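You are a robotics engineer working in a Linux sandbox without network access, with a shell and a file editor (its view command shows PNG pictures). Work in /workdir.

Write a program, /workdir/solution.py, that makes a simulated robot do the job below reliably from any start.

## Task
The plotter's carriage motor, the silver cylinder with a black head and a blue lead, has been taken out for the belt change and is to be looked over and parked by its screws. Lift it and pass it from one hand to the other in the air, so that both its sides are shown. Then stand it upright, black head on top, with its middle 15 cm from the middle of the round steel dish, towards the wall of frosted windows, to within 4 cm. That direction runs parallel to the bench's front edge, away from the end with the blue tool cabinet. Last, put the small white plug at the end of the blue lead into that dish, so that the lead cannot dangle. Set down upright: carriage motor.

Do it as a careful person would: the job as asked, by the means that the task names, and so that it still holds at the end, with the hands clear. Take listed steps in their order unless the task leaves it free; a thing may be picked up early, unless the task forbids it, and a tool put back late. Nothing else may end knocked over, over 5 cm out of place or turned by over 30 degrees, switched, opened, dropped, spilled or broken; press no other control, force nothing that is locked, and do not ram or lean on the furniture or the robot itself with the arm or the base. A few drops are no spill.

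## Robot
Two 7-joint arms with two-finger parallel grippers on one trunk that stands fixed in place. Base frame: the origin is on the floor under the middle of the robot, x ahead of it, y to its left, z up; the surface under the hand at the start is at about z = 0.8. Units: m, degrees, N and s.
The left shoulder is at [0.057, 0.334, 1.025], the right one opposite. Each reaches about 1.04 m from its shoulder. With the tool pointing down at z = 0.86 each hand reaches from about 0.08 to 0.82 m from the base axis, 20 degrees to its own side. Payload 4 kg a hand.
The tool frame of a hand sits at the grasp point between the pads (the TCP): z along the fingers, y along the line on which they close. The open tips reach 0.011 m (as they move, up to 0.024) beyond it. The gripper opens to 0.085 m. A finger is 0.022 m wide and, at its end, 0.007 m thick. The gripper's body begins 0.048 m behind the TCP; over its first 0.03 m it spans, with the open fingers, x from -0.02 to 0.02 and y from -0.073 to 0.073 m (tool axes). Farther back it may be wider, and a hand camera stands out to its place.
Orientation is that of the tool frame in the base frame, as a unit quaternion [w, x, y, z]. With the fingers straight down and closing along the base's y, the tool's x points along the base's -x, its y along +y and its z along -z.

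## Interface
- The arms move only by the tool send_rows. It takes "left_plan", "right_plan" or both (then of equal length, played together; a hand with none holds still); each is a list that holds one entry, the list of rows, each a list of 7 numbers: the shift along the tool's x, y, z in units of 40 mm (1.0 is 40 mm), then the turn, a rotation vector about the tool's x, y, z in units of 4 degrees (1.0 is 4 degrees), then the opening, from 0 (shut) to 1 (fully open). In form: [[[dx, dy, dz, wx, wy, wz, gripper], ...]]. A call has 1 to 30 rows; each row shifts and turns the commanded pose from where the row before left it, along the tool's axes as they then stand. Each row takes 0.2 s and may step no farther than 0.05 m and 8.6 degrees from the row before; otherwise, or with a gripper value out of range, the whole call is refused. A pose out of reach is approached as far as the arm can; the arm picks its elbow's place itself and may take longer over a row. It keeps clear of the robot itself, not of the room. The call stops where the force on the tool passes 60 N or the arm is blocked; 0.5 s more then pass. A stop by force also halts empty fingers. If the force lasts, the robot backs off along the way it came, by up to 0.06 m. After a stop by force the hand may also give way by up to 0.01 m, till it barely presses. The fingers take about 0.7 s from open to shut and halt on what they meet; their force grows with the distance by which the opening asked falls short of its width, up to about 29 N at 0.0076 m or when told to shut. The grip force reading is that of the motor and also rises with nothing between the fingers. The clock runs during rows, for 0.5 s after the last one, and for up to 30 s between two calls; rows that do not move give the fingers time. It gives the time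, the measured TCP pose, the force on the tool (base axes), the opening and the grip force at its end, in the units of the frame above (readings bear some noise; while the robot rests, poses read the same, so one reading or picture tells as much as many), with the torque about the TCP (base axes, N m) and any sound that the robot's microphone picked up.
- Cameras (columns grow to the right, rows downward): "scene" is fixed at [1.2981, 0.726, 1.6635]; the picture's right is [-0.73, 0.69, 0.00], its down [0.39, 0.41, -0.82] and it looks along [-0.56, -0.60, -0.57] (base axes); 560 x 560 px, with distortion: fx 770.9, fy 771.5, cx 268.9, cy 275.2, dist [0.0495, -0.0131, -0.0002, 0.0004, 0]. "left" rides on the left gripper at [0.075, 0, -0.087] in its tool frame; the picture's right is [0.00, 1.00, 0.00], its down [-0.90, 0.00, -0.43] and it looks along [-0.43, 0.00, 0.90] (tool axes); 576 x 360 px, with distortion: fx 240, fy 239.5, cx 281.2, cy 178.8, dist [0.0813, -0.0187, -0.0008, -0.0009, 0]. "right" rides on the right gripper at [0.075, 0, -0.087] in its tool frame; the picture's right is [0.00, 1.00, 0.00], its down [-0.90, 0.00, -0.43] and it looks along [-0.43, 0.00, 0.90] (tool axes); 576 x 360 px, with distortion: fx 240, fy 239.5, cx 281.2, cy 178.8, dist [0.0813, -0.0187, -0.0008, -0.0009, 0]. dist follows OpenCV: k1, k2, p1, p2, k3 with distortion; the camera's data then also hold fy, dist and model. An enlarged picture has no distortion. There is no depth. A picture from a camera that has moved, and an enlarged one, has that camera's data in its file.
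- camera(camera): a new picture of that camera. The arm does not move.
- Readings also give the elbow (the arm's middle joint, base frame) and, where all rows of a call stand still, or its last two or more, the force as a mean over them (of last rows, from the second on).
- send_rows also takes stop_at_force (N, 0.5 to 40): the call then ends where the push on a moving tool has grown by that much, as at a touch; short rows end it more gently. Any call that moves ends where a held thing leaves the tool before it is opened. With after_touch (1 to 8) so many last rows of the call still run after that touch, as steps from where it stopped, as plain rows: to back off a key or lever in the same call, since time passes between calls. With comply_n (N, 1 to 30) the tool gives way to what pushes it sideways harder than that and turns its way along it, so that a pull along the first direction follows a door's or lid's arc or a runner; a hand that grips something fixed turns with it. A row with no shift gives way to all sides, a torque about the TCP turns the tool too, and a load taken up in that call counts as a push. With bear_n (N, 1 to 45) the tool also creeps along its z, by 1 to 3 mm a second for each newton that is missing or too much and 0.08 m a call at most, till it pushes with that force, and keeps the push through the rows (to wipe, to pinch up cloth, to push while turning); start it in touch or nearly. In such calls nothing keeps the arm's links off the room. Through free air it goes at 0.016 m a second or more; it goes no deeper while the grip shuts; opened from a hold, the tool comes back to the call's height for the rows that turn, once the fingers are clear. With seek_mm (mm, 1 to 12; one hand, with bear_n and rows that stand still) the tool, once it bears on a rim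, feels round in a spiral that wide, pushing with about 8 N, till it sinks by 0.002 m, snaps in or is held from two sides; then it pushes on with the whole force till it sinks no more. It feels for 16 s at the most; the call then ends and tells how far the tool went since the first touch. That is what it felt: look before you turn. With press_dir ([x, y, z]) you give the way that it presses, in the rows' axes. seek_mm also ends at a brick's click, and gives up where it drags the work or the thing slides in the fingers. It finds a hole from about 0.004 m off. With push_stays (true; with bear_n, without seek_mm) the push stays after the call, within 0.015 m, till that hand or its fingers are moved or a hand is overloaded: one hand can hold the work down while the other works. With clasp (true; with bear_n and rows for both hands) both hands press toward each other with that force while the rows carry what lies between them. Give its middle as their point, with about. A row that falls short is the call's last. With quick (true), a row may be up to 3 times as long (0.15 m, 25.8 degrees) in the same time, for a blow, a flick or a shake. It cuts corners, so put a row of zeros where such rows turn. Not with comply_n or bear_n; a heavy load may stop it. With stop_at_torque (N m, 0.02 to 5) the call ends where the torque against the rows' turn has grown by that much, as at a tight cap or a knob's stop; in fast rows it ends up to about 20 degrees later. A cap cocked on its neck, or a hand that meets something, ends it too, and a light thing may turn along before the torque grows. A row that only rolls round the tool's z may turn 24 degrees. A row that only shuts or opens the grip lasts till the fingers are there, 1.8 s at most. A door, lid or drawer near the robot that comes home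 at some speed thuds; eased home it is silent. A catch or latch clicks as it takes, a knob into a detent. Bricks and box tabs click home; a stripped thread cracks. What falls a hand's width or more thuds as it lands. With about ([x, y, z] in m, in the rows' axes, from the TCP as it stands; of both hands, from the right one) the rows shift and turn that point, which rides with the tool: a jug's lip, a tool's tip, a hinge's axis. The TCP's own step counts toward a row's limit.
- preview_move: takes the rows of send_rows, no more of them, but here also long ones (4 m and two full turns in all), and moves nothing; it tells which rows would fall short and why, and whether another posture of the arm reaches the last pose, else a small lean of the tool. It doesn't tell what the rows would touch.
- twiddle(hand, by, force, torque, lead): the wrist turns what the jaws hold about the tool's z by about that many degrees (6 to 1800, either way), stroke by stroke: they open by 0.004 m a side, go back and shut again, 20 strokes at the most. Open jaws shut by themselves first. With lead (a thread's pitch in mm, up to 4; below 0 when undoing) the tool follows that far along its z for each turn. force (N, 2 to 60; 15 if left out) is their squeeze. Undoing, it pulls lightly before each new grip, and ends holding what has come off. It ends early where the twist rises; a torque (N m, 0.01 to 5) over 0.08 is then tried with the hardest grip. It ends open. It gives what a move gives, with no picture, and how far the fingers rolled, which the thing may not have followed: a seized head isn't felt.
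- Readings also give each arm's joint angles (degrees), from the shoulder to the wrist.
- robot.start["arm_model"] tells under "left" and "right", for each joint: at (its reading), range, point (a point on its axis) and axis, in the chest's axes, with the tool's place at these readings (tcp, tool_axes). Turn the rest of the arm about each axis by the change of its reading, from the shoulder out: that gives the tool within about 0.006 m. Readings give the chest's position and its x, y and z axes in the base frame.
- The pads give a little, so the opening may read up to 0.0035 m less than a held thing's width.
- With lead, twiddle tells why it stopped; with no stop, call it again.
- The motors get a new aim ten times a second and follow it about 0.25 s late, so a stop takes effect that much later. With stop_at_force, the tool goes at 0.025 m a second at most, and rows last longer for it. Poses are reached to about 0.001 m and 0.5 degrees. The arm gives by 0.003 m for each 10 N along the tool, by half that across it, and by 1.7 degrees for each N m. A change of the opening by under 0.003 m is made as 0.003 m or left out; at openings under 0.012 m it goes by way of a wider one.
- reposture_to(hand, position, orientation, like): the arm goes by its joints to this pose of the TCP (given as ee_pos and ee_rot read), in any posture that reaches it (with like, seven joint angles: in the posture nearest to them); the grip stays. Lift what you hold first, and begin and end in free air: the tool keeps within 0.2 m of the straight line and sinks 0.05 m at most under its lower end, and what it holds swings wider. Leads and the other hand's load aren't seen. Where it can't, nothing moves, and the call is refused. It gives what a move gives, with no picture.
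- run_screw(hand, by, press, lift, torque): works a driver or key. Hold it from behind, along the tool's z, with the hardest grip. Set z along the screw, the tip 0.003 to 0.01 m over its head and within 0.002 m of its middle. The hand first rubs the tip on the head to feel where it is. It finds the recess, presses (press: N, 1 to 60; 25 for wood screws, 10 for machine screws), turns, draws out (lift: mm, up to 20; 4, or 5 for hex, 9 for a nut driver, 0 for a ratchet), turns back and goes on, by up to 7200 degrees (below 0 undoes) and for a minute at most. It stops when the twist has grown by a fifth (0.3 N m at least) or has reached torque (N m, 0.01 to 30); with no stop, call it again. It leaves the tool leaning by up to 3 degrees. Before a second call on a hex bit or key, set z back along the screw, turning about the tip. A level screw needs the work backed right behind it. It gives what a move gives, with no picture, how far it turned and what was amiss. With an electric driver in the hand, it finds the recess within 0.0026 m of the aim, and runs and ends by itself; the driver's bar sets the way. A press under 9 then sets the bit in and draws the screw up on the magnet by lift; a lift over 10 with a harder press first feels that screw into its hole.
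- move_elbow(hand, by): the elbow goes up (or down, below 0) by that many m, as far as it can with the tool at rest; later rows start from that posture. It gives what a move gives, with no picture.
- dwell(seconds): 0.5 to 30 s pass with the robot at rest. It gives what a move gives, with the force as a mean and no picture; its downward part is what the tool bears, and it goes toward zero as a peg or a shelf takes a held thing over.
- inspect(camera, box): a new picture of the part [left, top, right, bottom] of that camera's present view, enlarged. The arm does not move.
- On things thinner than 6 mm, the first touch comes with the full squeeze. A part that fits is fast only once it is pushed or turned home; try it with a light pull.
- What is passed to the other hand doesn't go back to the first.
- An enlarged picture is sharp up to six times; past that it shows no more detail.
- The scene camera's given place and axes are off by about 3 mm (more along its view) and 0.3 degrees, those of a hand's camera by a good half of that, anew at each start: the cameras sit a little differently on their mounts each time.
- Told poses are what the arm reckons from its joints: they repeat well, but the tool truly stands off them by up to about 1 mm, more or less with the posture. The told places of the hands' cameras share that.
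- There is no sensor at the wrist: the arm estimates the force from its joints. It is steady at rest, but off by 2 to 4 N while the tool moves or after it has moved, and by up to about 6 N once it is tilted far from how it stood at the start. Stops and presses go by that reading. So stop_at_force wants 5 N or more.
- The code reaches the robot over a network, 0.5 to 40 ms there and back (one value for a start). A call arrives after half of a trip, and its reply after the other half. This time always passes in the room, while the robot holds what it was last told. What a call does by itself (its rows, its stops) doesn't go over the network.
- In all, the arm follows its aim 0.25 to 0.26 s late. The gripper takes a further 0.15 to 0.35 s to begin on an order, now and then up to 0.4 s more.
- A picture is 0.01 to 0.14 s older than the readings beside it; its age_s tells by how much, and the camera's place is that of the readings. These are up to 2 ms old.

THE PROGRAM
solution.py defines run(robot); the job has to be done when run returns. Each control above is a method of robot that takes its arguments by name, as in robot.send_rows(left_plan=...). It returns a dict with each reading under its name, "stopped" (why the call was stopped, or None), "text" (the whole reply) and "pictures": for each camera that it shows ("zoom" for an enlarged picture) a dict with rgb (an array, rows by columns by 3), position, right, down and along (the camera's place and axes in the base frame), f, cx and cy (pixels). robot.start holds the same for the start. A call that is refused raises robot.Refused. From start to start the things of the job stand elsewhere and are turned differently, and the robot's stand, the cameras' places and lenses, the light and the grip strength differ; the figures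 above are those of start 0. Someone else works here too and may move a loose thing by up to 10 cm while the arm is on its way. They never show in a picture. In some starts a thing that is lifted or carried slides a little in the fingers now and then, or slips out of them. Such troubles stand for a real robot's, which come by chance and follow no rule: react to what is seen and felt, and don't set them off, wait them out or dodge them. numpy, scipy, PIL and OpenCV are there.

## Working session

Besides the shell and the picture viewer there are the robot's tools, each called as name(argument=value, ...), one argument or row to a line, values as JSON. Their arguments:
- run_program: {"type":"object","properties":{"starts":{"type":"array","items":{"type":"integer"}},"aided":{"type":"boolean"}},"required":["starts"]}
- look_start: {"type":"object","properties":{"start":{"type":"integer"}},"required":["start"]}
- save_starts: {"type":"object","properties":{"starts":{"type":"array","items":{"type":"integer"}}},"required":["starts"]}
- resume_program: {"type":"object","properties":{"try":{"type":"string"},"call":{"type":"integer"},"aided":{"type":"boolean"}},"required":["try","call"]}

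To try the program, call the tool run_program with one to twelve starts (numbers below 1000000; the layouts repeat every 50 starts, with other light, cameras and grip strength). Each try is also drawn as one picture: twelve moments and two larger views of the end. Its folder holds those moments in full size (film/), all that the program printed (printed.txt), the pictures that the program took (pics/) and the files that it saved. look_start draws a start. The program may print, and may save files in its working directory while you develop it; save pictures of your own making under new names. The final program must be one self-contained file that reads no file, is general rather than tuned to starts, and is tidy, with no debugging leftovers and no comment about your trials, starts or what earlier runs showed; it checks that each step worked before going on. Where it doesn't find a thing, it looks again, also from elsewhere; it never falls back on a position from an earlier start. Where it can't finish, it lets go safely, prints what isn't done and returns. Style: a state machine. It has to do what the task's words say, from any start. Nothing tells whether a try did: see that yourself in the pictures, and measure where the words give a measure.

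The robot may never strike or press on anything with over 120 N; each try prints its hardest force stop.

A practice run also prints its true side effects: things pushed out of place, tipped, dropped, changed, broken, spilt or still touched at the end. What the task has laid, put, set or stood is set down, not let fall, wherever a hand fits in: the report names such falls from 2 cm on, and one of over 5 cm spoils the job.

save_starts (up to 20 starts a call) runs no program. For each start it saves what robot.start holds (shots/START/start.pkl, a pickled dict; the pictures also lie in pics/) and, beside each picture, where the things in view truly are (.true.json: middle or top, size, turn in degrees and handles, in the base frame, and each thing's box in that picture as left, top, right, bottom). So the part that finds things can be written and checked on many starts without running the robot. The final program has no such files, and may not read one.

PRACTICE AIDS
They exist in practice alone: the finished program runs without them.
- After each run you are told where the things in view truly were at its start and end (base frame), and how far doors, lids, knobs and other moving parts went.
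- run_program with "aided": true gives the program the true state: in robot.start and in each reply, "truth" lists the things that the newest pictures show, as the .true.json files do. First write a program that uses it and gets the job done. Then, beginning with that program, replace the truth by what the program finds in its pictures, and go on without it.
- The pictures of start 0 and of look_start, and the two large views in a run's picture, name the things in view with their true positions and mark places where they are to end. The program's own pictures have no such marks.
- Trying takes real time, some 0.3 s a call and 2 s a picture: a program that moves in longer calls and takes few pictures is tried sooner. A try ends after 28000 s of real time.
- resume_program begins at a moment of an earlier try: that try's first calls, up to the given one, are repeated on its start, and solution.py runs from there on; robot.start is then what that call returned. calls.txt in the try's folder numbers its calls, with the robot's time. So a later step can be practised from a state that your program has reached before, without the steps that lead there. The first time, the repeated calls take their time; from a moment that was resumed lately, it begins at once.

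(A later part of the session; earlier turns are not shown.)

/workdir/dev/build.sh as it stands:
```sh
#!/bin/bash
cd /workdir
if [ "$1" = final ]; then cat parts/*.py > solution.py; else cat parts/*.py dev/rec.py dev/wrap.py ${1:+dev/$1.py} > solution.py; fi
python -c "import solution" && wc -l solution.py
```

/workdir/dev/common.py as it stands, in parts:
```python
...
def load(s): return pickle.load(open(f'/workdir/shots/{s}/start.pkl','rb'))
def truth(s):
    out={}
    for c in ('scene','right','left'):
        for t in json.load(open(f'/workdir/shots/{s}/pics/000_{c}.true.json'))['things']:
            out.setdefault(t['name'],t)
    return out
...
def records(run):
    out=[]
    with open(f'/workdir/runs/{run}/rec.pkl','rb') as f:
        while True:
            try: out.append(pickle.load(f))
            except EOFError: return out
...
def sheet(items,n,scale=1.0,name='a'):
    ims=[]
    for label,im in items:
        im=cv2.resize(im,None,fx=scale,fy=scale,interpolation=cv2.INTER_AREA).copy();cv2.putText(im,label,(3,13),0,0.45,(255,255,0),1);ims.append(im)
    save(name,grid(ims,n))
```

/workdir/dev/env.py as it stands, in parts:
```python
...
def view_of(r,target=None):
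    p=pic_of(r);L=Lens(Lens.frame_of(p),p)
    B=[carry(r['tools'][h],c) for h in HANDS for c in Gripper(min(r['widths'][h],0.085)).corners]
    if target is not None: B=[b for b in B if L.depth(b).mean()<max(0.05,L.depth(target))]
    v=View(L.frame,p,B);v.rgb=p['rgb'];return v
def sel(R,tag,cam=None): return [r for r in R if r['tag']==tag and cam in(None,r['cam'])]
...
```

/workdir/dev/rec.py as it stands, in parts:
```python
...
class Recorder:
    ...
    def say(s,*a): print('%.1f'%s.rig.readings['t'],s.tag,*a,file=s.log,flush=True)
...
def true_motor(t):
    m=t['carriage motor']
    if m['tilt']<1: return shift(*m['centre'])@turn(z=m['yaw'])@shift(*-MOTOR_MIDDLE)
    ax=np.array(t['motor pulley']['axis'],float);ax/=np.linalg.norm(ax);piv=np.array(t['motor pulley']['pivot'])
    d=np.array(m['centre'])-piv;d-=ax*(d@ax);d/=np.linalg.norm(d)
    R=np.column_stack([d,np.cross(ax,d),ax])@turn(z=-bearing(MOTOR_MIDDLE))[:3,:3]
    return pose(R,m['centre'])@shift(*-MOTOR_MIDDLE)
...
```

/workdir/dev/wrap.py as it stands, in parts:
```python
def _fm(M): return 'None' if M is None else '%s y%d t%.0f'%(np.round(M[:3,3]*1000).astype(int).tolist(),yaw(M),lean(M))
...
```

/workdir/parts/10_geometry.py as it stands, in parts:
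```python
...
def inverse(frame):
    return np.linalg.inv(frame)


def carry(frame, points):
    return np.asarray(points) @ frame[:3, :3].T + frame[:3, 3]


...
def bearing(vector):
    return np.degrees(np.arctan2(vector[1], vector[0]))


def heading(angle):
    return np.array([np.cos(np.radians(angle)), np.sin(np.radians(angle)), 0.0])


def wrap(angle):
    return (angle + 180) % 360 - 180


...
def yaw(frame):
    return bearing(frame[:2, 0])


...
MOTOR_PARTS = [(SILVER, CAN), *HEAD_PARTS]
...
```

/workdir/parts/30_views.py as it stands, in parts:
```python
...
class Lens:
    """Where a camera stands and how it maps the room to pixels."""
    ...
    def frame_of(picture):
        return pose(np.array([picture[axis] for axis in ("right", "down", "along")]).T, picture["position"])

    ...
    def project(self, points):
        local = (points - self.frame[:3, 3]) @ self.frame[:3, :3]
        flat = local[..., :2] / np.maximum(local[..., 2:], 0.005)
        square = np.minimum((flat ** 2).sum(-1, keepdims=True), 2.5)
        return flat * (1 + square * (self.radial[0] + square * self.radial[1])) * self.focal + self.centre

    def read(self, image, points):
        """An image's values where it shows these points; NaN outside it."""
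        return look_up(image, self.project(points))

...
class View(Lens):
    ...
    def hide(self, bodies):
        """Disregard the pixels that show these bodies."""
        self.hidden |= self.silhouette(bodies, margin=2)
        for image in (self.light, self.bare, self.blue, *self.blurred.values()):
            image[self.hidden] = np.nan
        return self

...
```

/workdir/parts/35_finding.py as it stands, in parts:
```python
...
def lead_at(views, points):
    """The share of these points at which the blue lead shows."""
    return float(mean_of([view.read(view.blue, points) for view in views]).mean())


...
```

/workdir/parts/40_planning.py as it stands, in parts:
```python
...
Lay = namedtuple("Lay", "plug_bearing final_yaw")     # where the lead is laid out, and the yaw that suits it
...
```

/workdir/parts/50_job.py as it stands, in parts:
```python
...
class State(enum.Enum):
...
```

View /workdir/view/a.png

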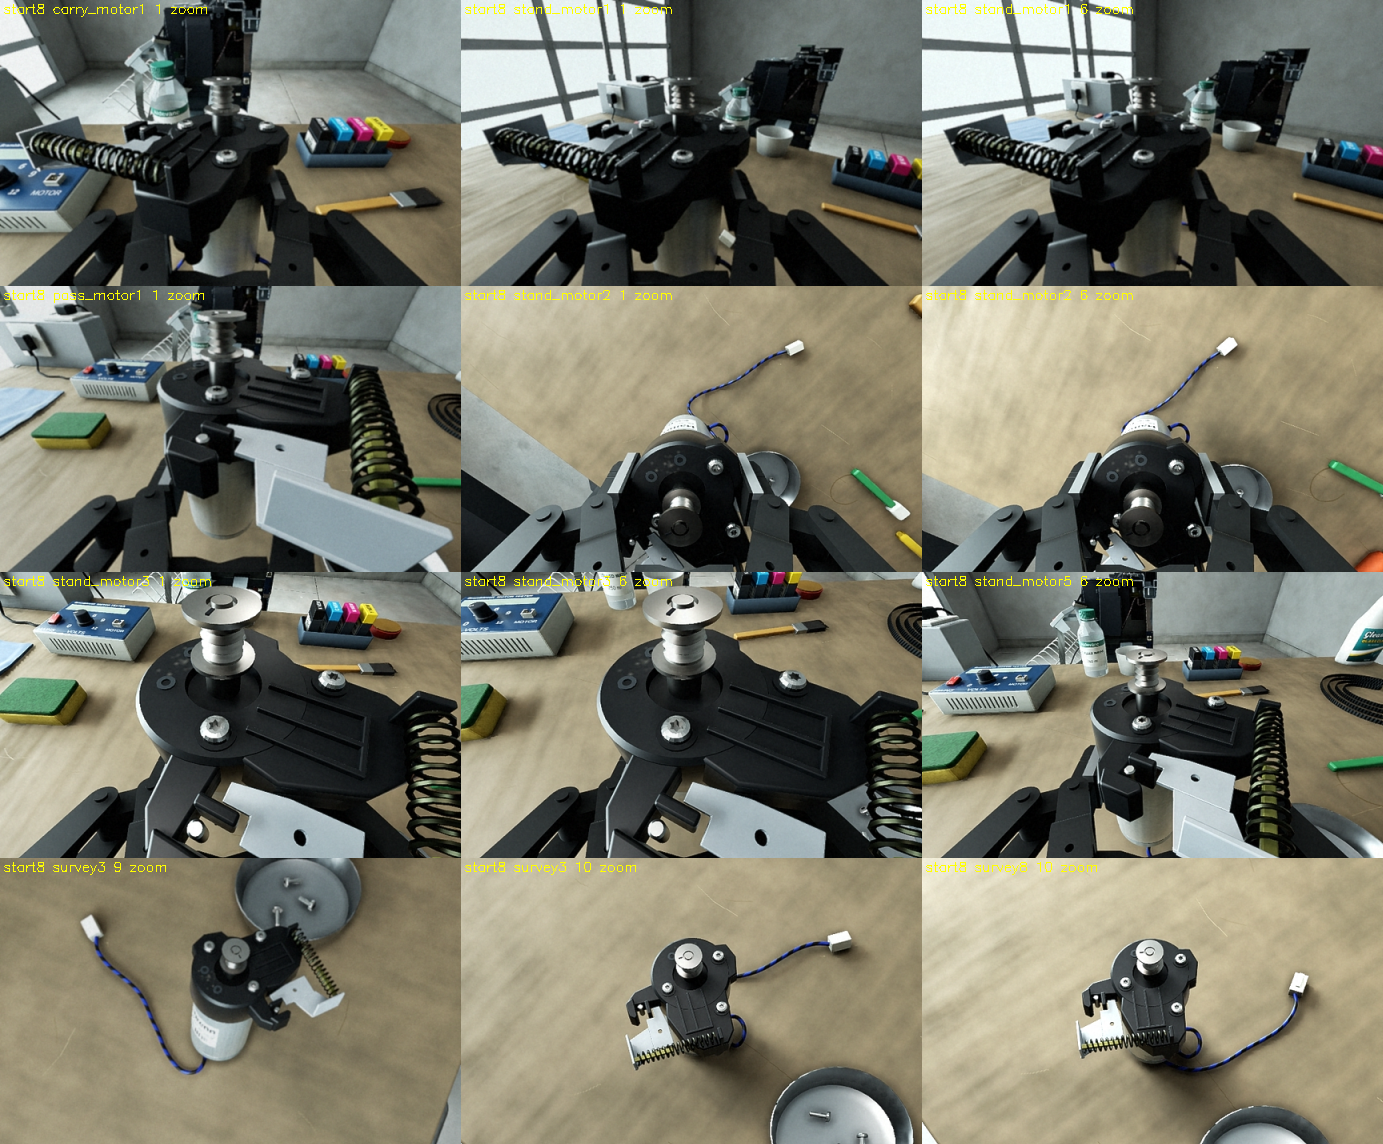

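```bash
cd /workdir/dev; cat > e13.py <<'E'
from env import *
for run in sys.argv[1:]:
  R=records(run);last=None;print(run)
  for i,r in enumerate(R):
    t=r['truth']
    if 'motor lead' in r['fresh'] and 'carriage motor' in r['fresh']:
        M=true_motor(t);c=np.array(t['motor lead']['corners']);L=np.rint(carry(inverse(M),c)*1000).astype(int)
        if last is None or L.shape!=last.shape or np.abs(L-last).max()>4: print(r['tag'][:12],'z%d'%(M[2,3]*1000-800),'y%d'%yaw(M),len(L),' '.join('%d,%d,%d'%tuple(p) for p in L[:12]));last=L
E
python e13.py 019_start8 019_start34 019_start27
```

```text
019_start8
survey1 z0 y70 4 64,-32,2 81,-17,2 66,83,5 -38,14,8
carry_motor1 z76 y69 4 34,-48,-50 76,27,-74 77,57,-76 -38,14,8
stand_motor1 z97 y102 4 -3,-107,-85 52,-72,-50 -16,24,-19 -35,21,5
stand_motor1 z97 y103 4 -5,-106,-87 55,-63,-51 -16,24,-19 -35,22,5
stand_motor1 z97 y102 4 -9,-99,-91 57,-49,-69 -13,24,-26 -35,22,5
stand_motor1 z58 y104 4 -18,-96,-58 60,-35,-52 45,-9,-31 -36,22,6
survey2 z2 y103 4 -29,-127,-5 51,-82,-1 -24,24,1 -35,22,10
carry_motor2 z102 y104 4 -23,-123,-105 5,-109,-102 -27,24,-5 -34,22,7
carry_motor2 z102 y106 4 -29,-122,-105 -1,-108,-102 -27,25,-5 -34,23,8
pass_motor1 z94 y163 4 -165,-11,-81 -16,-17,-70 -26,28,-5 -165,-11,-81
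pass_motor1 z95 y165 4 -166,-3,-82 -18,-16,-71 -26,28,-5 -166,-3,-82
pass_motor1 z95 y163 4 -165,-11,-82 -16,-18,-71 -27,26,-5 -165,-11,-82
pass_motor1 z95 y165 4 -166,-3,-82 -18,-16,-71 -26,28,-5 -166,-3,-82
stand_motor2 z93 y163 4 -162,-13,-84 -13,-19,-70 -26,25,-6 -162,-13,-84
stand_motor2 z59 y148 4 -117,-37,-52 30,-11,-41 25,-2,-29 -117,-37,-52
survey3 z2 y144 4 -131,-49,-10 20,-31,-1 -29,27,6 -138,-45,-9
carry_motor3 z102 y144 4 -131,-41,-107 -124,-45,-109 11,-24,-39 -29,27,3
stand_motor3 z90 y163 4 -121,0,-86 22,0,-59 22,1,-51 -121,0,-86
stand_motor3 z58 y149 4 -132,-29,-50 23,1,-44 23,2,-37 -132,-29,-50
survey4 z2 y151 4 -151,-18,-8 9,-32,-2 13,-18,-1 -151,-18,-8
carry_motor4 z101 y152 4 -145,-10,-108 3,-21,-41 -29,28,3 -145,-10,-108
stand_motor4 z92 y165 4 -81,3,-85 35,17,-48 32,29,-76 -81,3,-85
stand_motor4 z92 y165 4 -81,3,-85 -81,3,-85 34,16,-48 27,33,-82
stand_motor4 z59 y149 4 -90,-24,-52 34,15,-35 19,33,-55 -85,-9,-56
survey5 z2 y150 4 -111,-33,14 31,-1,-2 25,13,-3 -109,-25,12
carry_motor5 z72 y147 4 -104,-30,-50 24,-1,-30 3,25,-48 -101,-15,-54
stand_motor5 z97 y-178 4 -108,47,-86 11,2,-49 8,36,-82 -103,53,-89
stand_motor5 z57 y152 4 -128,-7,-50 8,4,-41 -13,38,-56 -122,8,-52
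survey6 z2 y150 4 -142,-25,4 17,-4,-1 10,10,-1 -138,-17,5
carry_motor6 z99 y150 4 -136,-18,-93 8,-7,-28 -3,11,-38 -134,-10,-93
stand_motor6 z99 y149 4 -93,-27,-91 13,2,-35 4,35,-76 -92,-20,-95
stand_motor6 z99 y149 4 -93,-28,-92 12,3,-34 4,35,-76 -89,-14,-96
stand_motor6 z59 y149 4 -102,-30,-54 15,0,-29 3,34,-54 -99,-14,-56
survey7 z4 y150 4 -134,-34,-21 9,-9,-2 -2,11,-1 -129,-20,-20
carry_motor7 z103 y146 4 -112,-36,-114 9,-6,-24 -28,25,3 -111,-28,-113
stand_motor7 z97 y164 4 -92,11,-90 10,-1,-32 17,38,-68 -83,23,-96
stand_motor7 z58 y154 4 -101,-6,-56 11,-1,-30 3,43,-55 -92,15,-57
survey8 z3 y154 4 -132,-13,-1 3,-13,-1 -4,22,-1 -121,7,-1
lay_plug1 z3 y154 4 -131,-14,45 3,-13,-1 -4,22,-1 -124,-1,43
survey9 z3 y154 4 -84,134,13 -4,-14,-2 9,-6,-1 -77,135,15
019_start34
survey1 z0 y-135 4 -106,40,2 -128,-123,4 -125,-130,5 -24,0,12
carry_motor1 z99 y-135 4 -96,32,-37 -127,-123,-94 -123,-131,-93 -24,0,12
pass_motor1 z97 y-149 4 -185,78,-95 -25,1,13 -25,1,13 -168,138,-91
stand_motor1 z95 y-148 4 -180,80,-95 -33,2,11 -26,2,12 -160,140,-90
stand_motor1 z63 y151 4 -174,-45,-57 -119,-87,-60 -24,1,12 -72,24,-30
survey2 z0 y148 4 -204,-76,5 -145,-98,2 -25,0,12 -81,23,2
lay_plug1 z0 y148 4 -204,-76,51 -145,-92,37 -25,0,12 -82,22,2
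survey3 z0 y148 4 -32,-1,11 -25,0,12 -81,114,14 -103,88,6
019_start27
start z0 y-89 4 -107,38,2 -126,-126,4 -123,-133,5 -24,0,12
carry_motor1 z99 y-89 4 -96,31,-37 -127,-124,-95 -125,-132,-94 -25,0,12
pass_motor1 z92 y-83 4 -66,43,-44 -182,-47,-52 -182,-47,-52 -25,3,12
pass_motor1 z92 y-86 4 -75,40,-50 -181,-66,-63 -181,-66,-63 -25,0,13
stand_motor1 z56 y-5 4 -26,3,12 -92,190,-40 -92,190,-40 -34,3,11
stand_motor1 z56 y-7 4 -25,1,12 -98,186,-40 -98,186,-40 -33,1,11
survey2 z0 y-15 4 -24,0,12 -140,187,5 -140,187,5 -33,0,11
lay_plug1 z0 y-15 4 -24,0,12 -140,187,51 -140,187,51 -33,0,11
survey3 z0 y-15 4 23,-112,23 -55,44,2 -77,26,3 23,-112,23
```

```bash
cd /workdir/dev; cat > e14.py <<'E'
from env import *
odd=[]
for s in range(40):
    t=truth(s);M=true_motor(t);p=carry(inverse(M),t['motor lead plug']['centre'])*1000
    if np.hypot(p[0]+135,p[1]+150)>40 : print(s,'yaw %d'%yaw(M),p[:2].round(),'b%d'%bearing(p),np.round((M[:2,3]-t['service bench']['top'][:2])*1000),np.round((np.array(t['motor lead plug']['centre'])-t['service bench']['top'])*1000), np.rint(carry(inverse(M),t['motor lead']['corners'])*1000)[:,:2].tolist() if 'motor lead' in t else '');odd.append(s)
print(p)
items=[]
for s in odd:
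    S=load(s);t=truth(s);p=S['pictures']['scene'];L=Lens(Lens.frame_of(p),p);c=L.project(true_motor(t)[:3,3]).astype(int)
    im=cv2.copyMakeBorder(p['rgb'],100,100,100,100,0)[c[1]+20:c[1]+180,c[0]:c[0]+200];items.append((str(s),im))
sheet(items,4,1.7)
E
python e14.py; ls ../runs | grep "start\(8\|35\)$"; grep -H TRACE ../runs/*_start8/log.txt ../runs/*_start35/log.txt | cut -c1-150
```

```text
8 yaw 70 [63. 91.] b55 [93. 15.] [ 29. 105.   6.] 
10 yaw 13 [103. 124.] b50 [-43. -39.] [ 29. 105.   6.] 
13 yaw -2 [80. 90.] b48 [-55.  18.] [ 29. 105.   6.] [[123.0, 66.0], [112.0, 92.0], [-41.0, 20.0], [-33.0, 0.0]]
14 yaw 75 [137.  94.] b34 [ 84. -51.] [ 29. 105.   6.] 
35 yaw 92 [163.  77.] b25 [114. -54.] [ 29. 105.   6.] 
37 yaw 106 [156.  15.] b5 [ 89. -39.] [ 29. 105.   6.] 
[-125.1 -139.8    6. ]
004_start8
005_start8
011_start8
019_start35
019_start8
../runs/019_start8/log.txt:801.6 finish1 TRACE s fm cm sm s fm cm pm sm s fm cm sm s fm cm sm s fm cm sm s fm cm sm s fm cm sm s fp lp s f
../runs/019_start35/log.txt:258.4 finish1 TRACE s fm cm pm sm s fp lp s f
```

View /workdir/view/a.png

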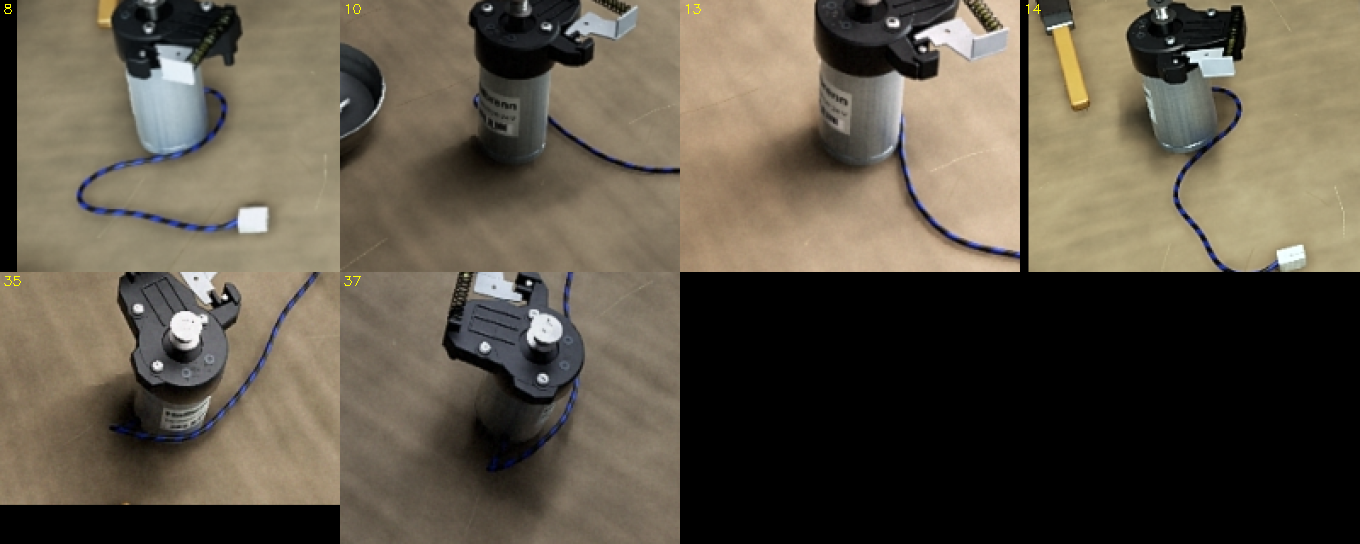

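```bash
cd /workdir/dev; cat drop.py | head -30; cat > curl.py <<'E'

def dev_hook(job,rec):
    import os,re
    G=globals();n=int(open('/tmp/variant').read());open('/tmp/variant','w').write(str(n+1))
    V=eval(open('/tmp/variants').read());centre,width,lays=V[n%len(V)]
    G['LAYS']=tuple(Lay(*l) for l in lays)
    G['lead_cost']=lambda lay,turned:(wrap(lay.plug_bearing-turned-centre)/width)**4
    print('variant',V[n%len(V)],os.getcwd());rec.say('VARIANT',V[n%len(V)])
    f=job.survey
    def survey():
        r=f()
        if job.visits[State.SURVEY]>1:
            print('after stand',_fm(true_motor(rec.truth)))
            if job.receiver: return None
        return r
    job.survey=survey
E
echo 0 > /tmp/variant; echo "[(80,35,[(-10,-90)]),(80,35,[(112,30)]),(40,35,[(112,70)]),(122,30,[(112,-10)])]" > /tmp/variants; ./build.sh curl
```

```text
def dev_hook(job,rec):
    f=job.stand_motor;n=[0]
    def g():
        n[0]+=1
        if n[0]==1:
            rec.say('DEV DROP');h=job.hand;r=np.random.default_rng(int(abs(job.rig.tool(h)[0,3])*1e5))
            M=job.held_motor();c=carry(M,(0,0,.1));T=shift(*c)@turn(*r.uniform(-14,14,2),0)@shift(*-c)@job.rig.tool(h)
            job.rig.move(h,T,0.1);job.rig.grip(h,0.066);job.rig.grip(h,0)
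        return f()
    job.stand_motor=g
1593 solution.py
```

run_program(
  starts=[8,58,108,158],
  aided=true,
)

```text
start 8: the program ran to its end; ended at 172 s after 99 calls; force stops 0; side effects: none; picture: runs/020_start8/film.png
truly, at the start (base frame, m): carriage motor middle [0.853, 0.1, 0.859], turned 70.0 degrees; service bench top [0.77, 0.07, 0.8], turned -90.0 degrees; motor lead plug middle [0.799, 0.175, 0.806], turned 90.0 degrees; steel parts dish middle [0.63, -0.08, 0.813], turned -90.0 degrees; cover screw middle [0.62, -0.083, 0.807], turned -135.0 degrees; cover screw middle [0.64, -0.099, 0.807], turned 100.0 degrees; cover screw middle [0.639, -0.058, 0.807], turned -130.0 degrees; tension spring middle [0.821, 0.126, 0.912], turned 70.0 degrees; sponge middle [0.785, 0.35, 0.816]; rear mount screw middle [0.829, 0.083, 0.908], turned 70.0 degrees; middle bench drawer middle [0.61, 0.07, 0.691], slid to 0.0 (shut 0.0, open 0.33); star screwdriver middle [0.584, -0.35, 0.813], turned -90.0 degrees; right mount screw middle [0.863, 0.105, 0.908], turned 70.0 degrees; left bench drawer middle [0.61, 0.491, 0.691], slid to 0.0 (shut 0.0, open 0.33); motor pulley middle [0.863, 0.085, 0.92], turned to -0.0 degrees (shut 0.0, open 360.0)
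truly, at the end (base frame, m): carriage motor middle [0.624, 0.073, 0.859], turned 78.0 degrees; service bench top [0.77, 0.07, 0.8], turned -90.0 degrees; motor lead plug middle [0.532, 0.234, 0.806], turned 64.0 degrees; steel parts dish middle [0.63, -0.08, 0.813], turned -90.0 degrees; tension spring middle [0.589, 0.094, 0.912], turned 78.0 degrees; rear mount screw middle [0.603, 0.053, 0.908], turned 78.0 degrees; motor pulley middle [0.636, 0.06, 0.92], turned to -0.0 degrees (shut 0.0, open 360.0); left mount screw middle [0.637, 0.037, 0.908], turned 78.0 degrees; right mount screw middle [0.633, 0.079, 0.908], turned 78.0 degrees; motor lead middle [0.602, 0.128, 0.803]; cover screw middle [0.62, -0.083, 0.807], turned -135.0 degrees; cover screw middle [0.639, -0.058, 0.807], turned -130.0 degrees; cover screw middle [0.64, -0.099, 0.807], turned 100.0 degrees; middle bench drawer middle [0.61, 0.07, 0.691], slid to 0.0 (shut 0.0, open 0.33)
truly, parts that move: middle bench drawer slides from 0 (shut) to 330 (open) mm: 0 at the start, 0 to 0 on the way, 0 at the end; left bench drawer slides from 0 (shut) to 330 (open) mm: 0 at the start, 0 to 0 on the way, 0 at the end; motor pulley turns from 0 (shut) to 360 (open) degrees: -0 at the start, -0 to -0 on the way, -0 at the end; tester power switch turns from -12 (shut) to 12 (open) degrees: -12 at the start, -12 to -12 on the way, -12 at the end; volts dial turns from 0 (shut) to 240 (open) degrees: 0 at the start, 0 to 0 on the way, 0 at the end
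variant (40, 35, [(112, 70)]) /workdir/runs/020_start8
after stand [636, 59, 800] y78 t0
s fm cm pm sm s t172

start 58: the program ran to its end; ended at 165 s after 99 calls; force stops 0; side effects: none; picture: runs/020_start58/film.png
truly, at the start (base frame, m): carriage motor middle [0.853, 0.1, 0.859], turned 70.0 degrees; service bench top [0.77, 0.07, 0.8], turned -90.0 degrees; motor lead plug middle [0.799, 0.175, 0.806], turned 90.0 degrees; steel parts dish middle [0.63, -0.08, 0.813], turned -90.0 degrees; cover screw middle [0.62, -0.083, 0.807], turned -135.0 degrees; cover screw middle [0.64, -0.099, 0.807], turned 100.0 degrees; cover screw middle [0.639, -0.058, 0.807], turned -130.0 degrees; tension spring middle [0.821, 0.126, 0.912], turned 70.0 degrees; star screwdriver middle [0.584, -0.35, 0.813], turned -90.0 degrees; sponge middle [0.785, 0.35, 0.816]; rear mount screw middle [0.829, 0.083, 0.908], turned 70.0 degrees; middle bench drawer middle [0.61, 0.07, 0.691], slid to 0.0 (shut 0.0, open 0.33); foam swab middle [0.745, -0.243, 0.806], turned -87.0 degrees; right mount screw middle [0.863, 0.105, 0.908], turned 70.0 degrees; motor pulley middle [0.863, 0.085, 0.92], turned to -0.0 degrees (shut 0.0, open 360.0); left mount screw middle [0.861, 0.063, 0.908], turned 70.0 degrees
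truly, at the end (base frame, m): carriage motor middle [0.63, 0.074, 0.859], turned 35.0 degrees; service bench top [0.77, 0.07, 0.8], turned -90.0 degrees; motor lead plug middle [0.539, 0.278, 0.806], turned 48.0 degrees; steel parts dish middle [0.63, -0.08, 0.813], turned -90.0 degrees; rear mount screw middle [0.601, 0.073, 0.908], turned 35.0 degrees; tension spring middle [0.619, 0.113, 0.912], turned 35.0 degrees; motor pulley middle [0.63, 0.056, 0.92], turned to 0.1 degrees (shut 0.0, open 360.0); left mount screw middle [0.616, 0.039, 0.908], turned 35.0 degrees; right mount screw middle [0.641, 0.072, 0.908], turned 35.0 degrees; motor lead middle [0.592, 0.155, 0.803]; cover screw middle [0.62, -0.083, 0.807], turned -135.0 degrees; cover screw middle [0.639, -0.058, 0.807], turned -130.0 degrees; cover screw middle [0.64, -0.099, 0.807], turned 100.0 degrees; middle bench drawer middle [0.61, 0.07, 0.691], slid to 0.0 (shut 0.0, open 0.33)
truly, parts that move: middle bench drawer slides from 0 (shut) to 330 (open) mm: 0 at the start, 0 to 0 on the way, 0 at the end; motor pulley turns from 0 (shut) to 360 (open) degrees: -0 at the start, -0 to 0.1 on the way, 0.1 at the end; tester power switch turns from -12 (shut) to 12 (open) degrees: -12 at the start, -12 to -12 on the way, -12 at the end; volts dial turns from 0 (shut) to 240 (open) degrees: 0 at the start, 0 to 0 on the way, 0 at the end; left bench drawer slides from 0 (shut) to 330 (open) mm: 0 at the start, 0 to 0 on the way, 0 at the end
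variant (80, 35, [(112, 30)]) /workdir/runs/020_start58
after stand [629, 56, 800] y35 t0
s fm cm pm sm s t165

start 108: the program ran to its end; ended at 944 s after 627 calls; force stops 0; side effects: none; picture: runs/020_start108/film.png
truly, at the start (base frame, m): carriage motor middle [0.853, 0.1, 0.859], turned 70.0 degrees; service bench top [0.77, 0.07, 0.8], turned -90.0 degrees; motor lead plug middle [0.799, 0.175, 0.806], turned 90.0 degrees; steel parts dish middle [0.63, -0.08, 0.813], turned -90.0 degrees; cover screw middle [0.62, -0.083, 0.807], turned -135.0 degrees; cover screw middle [0.64, -0.099, 0.807], turned 100.0 degrees; tension spring middle [0.821, 0.126, 0.912], turned 70.0 degrees; cover screw middle [0.639, -0.058, 0.807], turned -130.0 degrees; sponge middle [0.785, 0.35, 0.816]; rear mount screw middle [0.829, 0.083, 0.908], turned 70.0 degrees; middle bench drawer middle [0.61, 0.07, 0.691], slid to 0.0 (shut 0.0, open 0.33); right mount screw middle [0.863, 0.105, 0.908], turned 70.0 degrees; motor pulley middle [0.863, 0.085, 0.92], turned to -0.0 degrees (shut 0.0, open 360.0); star screwdriver middle [0.584, -0.35, 0.813], turned -90.0 degrees; left mount screw middle [0.861, 0.063, 0.908], turned 70.0 degrees; left bench drawer middle [0.61, 0.491, 0.691], slid to 0.0 (shut 0.0, open 0.33)
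truly, at the end (base frame, m): carriage motor middle [0.833, 0.065, 0.862], turned 70.0 degrees; service bench top [0.77, 0.07, 0.8], turned -90.0 degrees; motor lead plug middle [0.787, 0.158, 0.806], turned 73.0 degrees; steel parts dish middle [0.63, -0.08, 0.813], turned -90.0 degrees; star screwdriver middle [0.584, -0.35, 0.813], turned -90.0 degrees
truly, parts that move: middle bench drawer slides from 0 (shut) to 330 (open) mm: 0 at the start, 0 to 0 on the way, 0 at the end; motor pulley turns from 0 (shut) to 360 (open) degrees: -0 at the start, -0 to -0 on the way, -0 at the end; left bench drawer slides from 0 (shut) to 330 (open) mm: 0 at the start, 0 to 0 on the way, 0 at the end; tester power switch turns from -12 (shut) to 12 (open) degrees: -12 at the start, -12 to -12 on the way, -12 at the end; volts dial turns from 0 (shut) to 240 (open) degrees: 0 at the start, 0 to 0 on the way, 0 at the end; right bench drawer slides from 0 (shut) to 330 (open) mm: 0 at the start, 0 to 0 on the way, 0 at the end
variant (80, 35, [(-10, -90)]) /workdir/runs/020_start108
after stand [863, 85, 801] y74 t4
after stand [863, 83, 801] y74 t4
after stand [858, 80, 802] y70 t4
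after stand [857, 77, 801] y72 t4
after stand [857, 75, 801] y74 t4
after stand [855, 72, 801] y74 t4
after stand [855, 71, 801] y72 t4
after stand [852, 67, 801] y69 t4
after stand [850, 62, 801] y72 t4
after stand [848, 59, 801] y72 t4
after stand [846, 57, 801] y72 t4
Not done: passing the motor from one hand to the other
Not done: standing the motor beside the dish
Not done: putting the plug into the dish
s fm cm sm s fm cm sm s fm cm sm s fm cm sm s fm cm sm s fm cm sm s fm cm sm s fm cm sm s fm cm sm s fm cm sm s fm cm sm s fm cm sm f t944

start 158: the program ran to its end; ended at 153 s after 99 calls; force stops 0; side effects: none; picture: runs/020_start158/film.png
truly, at the start (base frame, m): carriage motor middle [0.853, 0.1, 0.859], turned 70.0 degrees; service bench top [0.77, 0.07, 0.8], turned -90.0 degrees; motor lead plug middle [0.799, 0.175, 0.806], turned 90.0 degrees; steel parts dish middle [0.63, -0.08, 0.813], turned -90.0 degrees; tension spring middle [0.821, 0.126, 0.912], turned 70.0 degrees; sponge middle [0.785, 0.35, 0.816]; rear mount screw middle [0.829, 0.083, 0.908], turned 70.0 degrees; cover screw middle [0.639, -0.058, 0.807], turned -130.0 degrees; middle bench drawer middle [0.61, 0.07, 0.691], slid to 0.0 (shut 0.0, open 0.33); cover screw middle [0.62, -0.083, 0.807], turned -135.0 degrees; right mount screw middle [0.863, 0.105, 0.908], turned 70.0 degrees; motor pulley middle [0.863, 0.085, 0.92], turned to -0.0 degrees (shut 0.0, open 360.0); left mount screw middle [0.861, 0.063, 0.908], turned 70.0 degrees; cover screw middle [0.64, -0.099, 0.807], turned 100.0 degrees
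truly, at the end (base frame, m): carriage motor middle [0.634, 0.075, 0.859], turned -15.0 degrees; service bench top [0.77, 0.07, 0.8], turned -90.0 degrees; motor lead plug middle [0.594, 0.259, 0.806], turned -176.0 degrees; steel parts dish middle [0.63, -0.08, 0.813], turned -90.0 degrees; left mount screw middle [0.598, 0.063, 0.908], turned -15.0 degrees; motor pulley middle [0.621, 0.063, 0.92], turned to -0.0 degrees (shut 0.0, open 360.0); rear mount screw middle [0.615, 0.097, 0.908], turned -15.0 degrees; right mount screw middle [0.64, 0.065, 0.908], turned -15.0 degrees; tension spring middle [0.657, 0.108, 0.912], turned -15.0 degrees; motor lead middle [0.615, 0.145, 0.81]; cover screw middle [0.62, -0.083, 0.807], turned -135.0 degrees; cover screw middle [0.639, -0.058, 0.807], turned -130.0 degrees; cover screw middle [0.64, -0.099, 0.807], turned 100.0 degrees; middle bench drawer middle [0.61, 0.07, 0.691], slid to 0.0 (shut 0.0, open 0.33)
truly, parts that move: middle bench drawer slides from 0 (shut) to 330 (open) mm: 0 at the start, 0 to 0 on the way, 0 at the end; motor pulley turns from 0 (shut) to 360 (open) degrees: -0 at the start, -0 to -0 on the way, -0 at the end; tester power switch turns from -12 (shut) to 12 (open) degrees: -12 at the start, -12 to -12 on the way, -12 at the end; volts dial turns from 0 (shut) to 240 (open) degrees: 0 at the start, 0 to 0 on the way, 0 at the end
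variant (122, 30, [(112, -10)]) /workdir/runs/020_start158
after stand [620, 64, 800] y-15 t0
s fm cm pm sm s t153
```

```bash
cd /workdir/dev; cat > e15.py <<'E'
from env import *
def shares(views,motor):
    out=[]
    for curl in (95,265):
        ring=np.array([[radius*heading(curl+a)+(0,0,0.005) for a in range(-55,56,2)] for radius in np.arange(0.026,0.05,0.001)])
        out.append(lead_at(views,carry(motor,ring)))
    return out
seen=set()
for run in sorted(glob.glob('/workdir/runs/0[12]*_start*'))[::-1]:
    run=run.split('/')[-1];s=int(run.split('start')[1])%50
    if not os.path.exists(f'/workdir/runs/{run}/rec.pkl') or (s in seen and s not in(8,10,13,14,35,37)): continue
    seen.add(s);R=records(run);line=run
    for tag in ['survey%d'%k for k in range(1,9)]:
        Z=sel(R,tag,'zoom')
        if len(Z)<4 or 'carriage motor' not in Z[3]['truth']: continue
        M=true_motor(Z[3]['truth']);body=[carry(M,c) for _,c in MOTOR_PARTS]
        V=[view_of(r,M[:3,3]).hide(body) for r in Z[2:4]]
        line+=' | y%d %.0f %.0f'%(yaw(M),*np.array(shares(V,M))*1000)
    print(line[:150])
E
python e15.py
```

```text
020_start8 | y70 50 0 | y78 95 0
020_start58 | y70 59 0 | y35 19 0
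020_start158 | y70 72 0 | y-15 42 0
020_start108 | y70 50 0 | y74 55 0 | y74 45 0 | y70 35 0 | y72 45 0 | y74 57 0 | y74 52 0 | y72 47 0
019_start8 | y70 53 0 | y103 30 23 | y144 15 50 | y151 22 67 | y150 90 0 | y150 44 0 | y150 20 0 | y154 59 0
019_start36 | y-88 0 0 | y-13 6 0 | y-13 0 0
019_start35 | y92 0 50 | y150 0 37 | y150 0 17
019_start34 | y-135 0 0 | y148 0 0 | y148 0 0
019_start33 | y-163 0 0 | y149 0 0 | y149 0 0
019_start27 | y-89 0 0 | y-15 0 0 | y-15 0 52
019_start26 | y64 0 0 | y134 0 0 | y134 0 0
019_start17 | y173 0 0 | y149 0 0 | y149 0 0
015_start32 | y147 0 0 | y149 0 0 | y149 0 0
015_start31 | y-130 0 0 | y-165 0 0 | y149 0 0 | y149 0 0
015_start30 | y70 0 0 | y-15 0 0 | y-15 0 0
015_start29 | y65 0 0 | y-6 0 0 | y-6 0 0
015_start28 | y179 0 0 | y152 0 0 | y152 0 0
015_start13 | y-2 54 0 | y-15 9 0 | y-15 0 0
014_start25 | y-18 0 0 | y42 0 0 | y42 0 0 | y-152 5 0 | y-152 6 0
014_start24 | y95 0 0 | y-49 0 0 | y-49 0 0 | y-49 0 0 | y-49 0 0 | y-49 0 0 | y-49 0 0 | y-49 0 0
014_start23 | y108 0 0 | y83 0 0 | y83 0 0 | y83 0 0 | y83 0 0 | y83 0 0 | y83 0 0 | y83 0 0
014_start13 | y-2 50 0 | y59 0 0 | y147 0 0 | y147 1 0
013_start22 | y161 0 0
013_start13 | y-2 45 0
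012_start21 | y175 0 0 | y148 0 0 | y148 0 0 | y148 0 0 | y148 0 0 | y148 0 0 | y148 0 0
012_start20 | y-102 0 0 | y149 0 0 | y149 0 0
012_start19 | y129 0 0 | y148 0 0 | y148 0 0
012_start18 | y-58 0 0 | y-13 2 0 | y-13 0 45
012_start16 | y70 0 0 | y-3 0 0 | y-3 0 0
012_start14 | y75 48 0 | y151 1 12 | y151 0 12 | y151 1 0
012_start13 | y-2 50 0 | y-2 65 0 | y-2 58 0 | y-2 48 0 | y-2 50 0 | y-2 58 0 | y-2 58 0 | y-2 52 0
011_start8 | y70 48 0 | y15 79 0 | y-42 68 0 | y-13 40 0 | y-13 5 30
011_start4 | y-88 0 0 | y-13 0 0 | y-13 0 0
011_start2 | y96 0 0 | y149 0 0 | y149 0 0
011_start12 | y122 0 0 | y149 0 0 | y149 0 0
```

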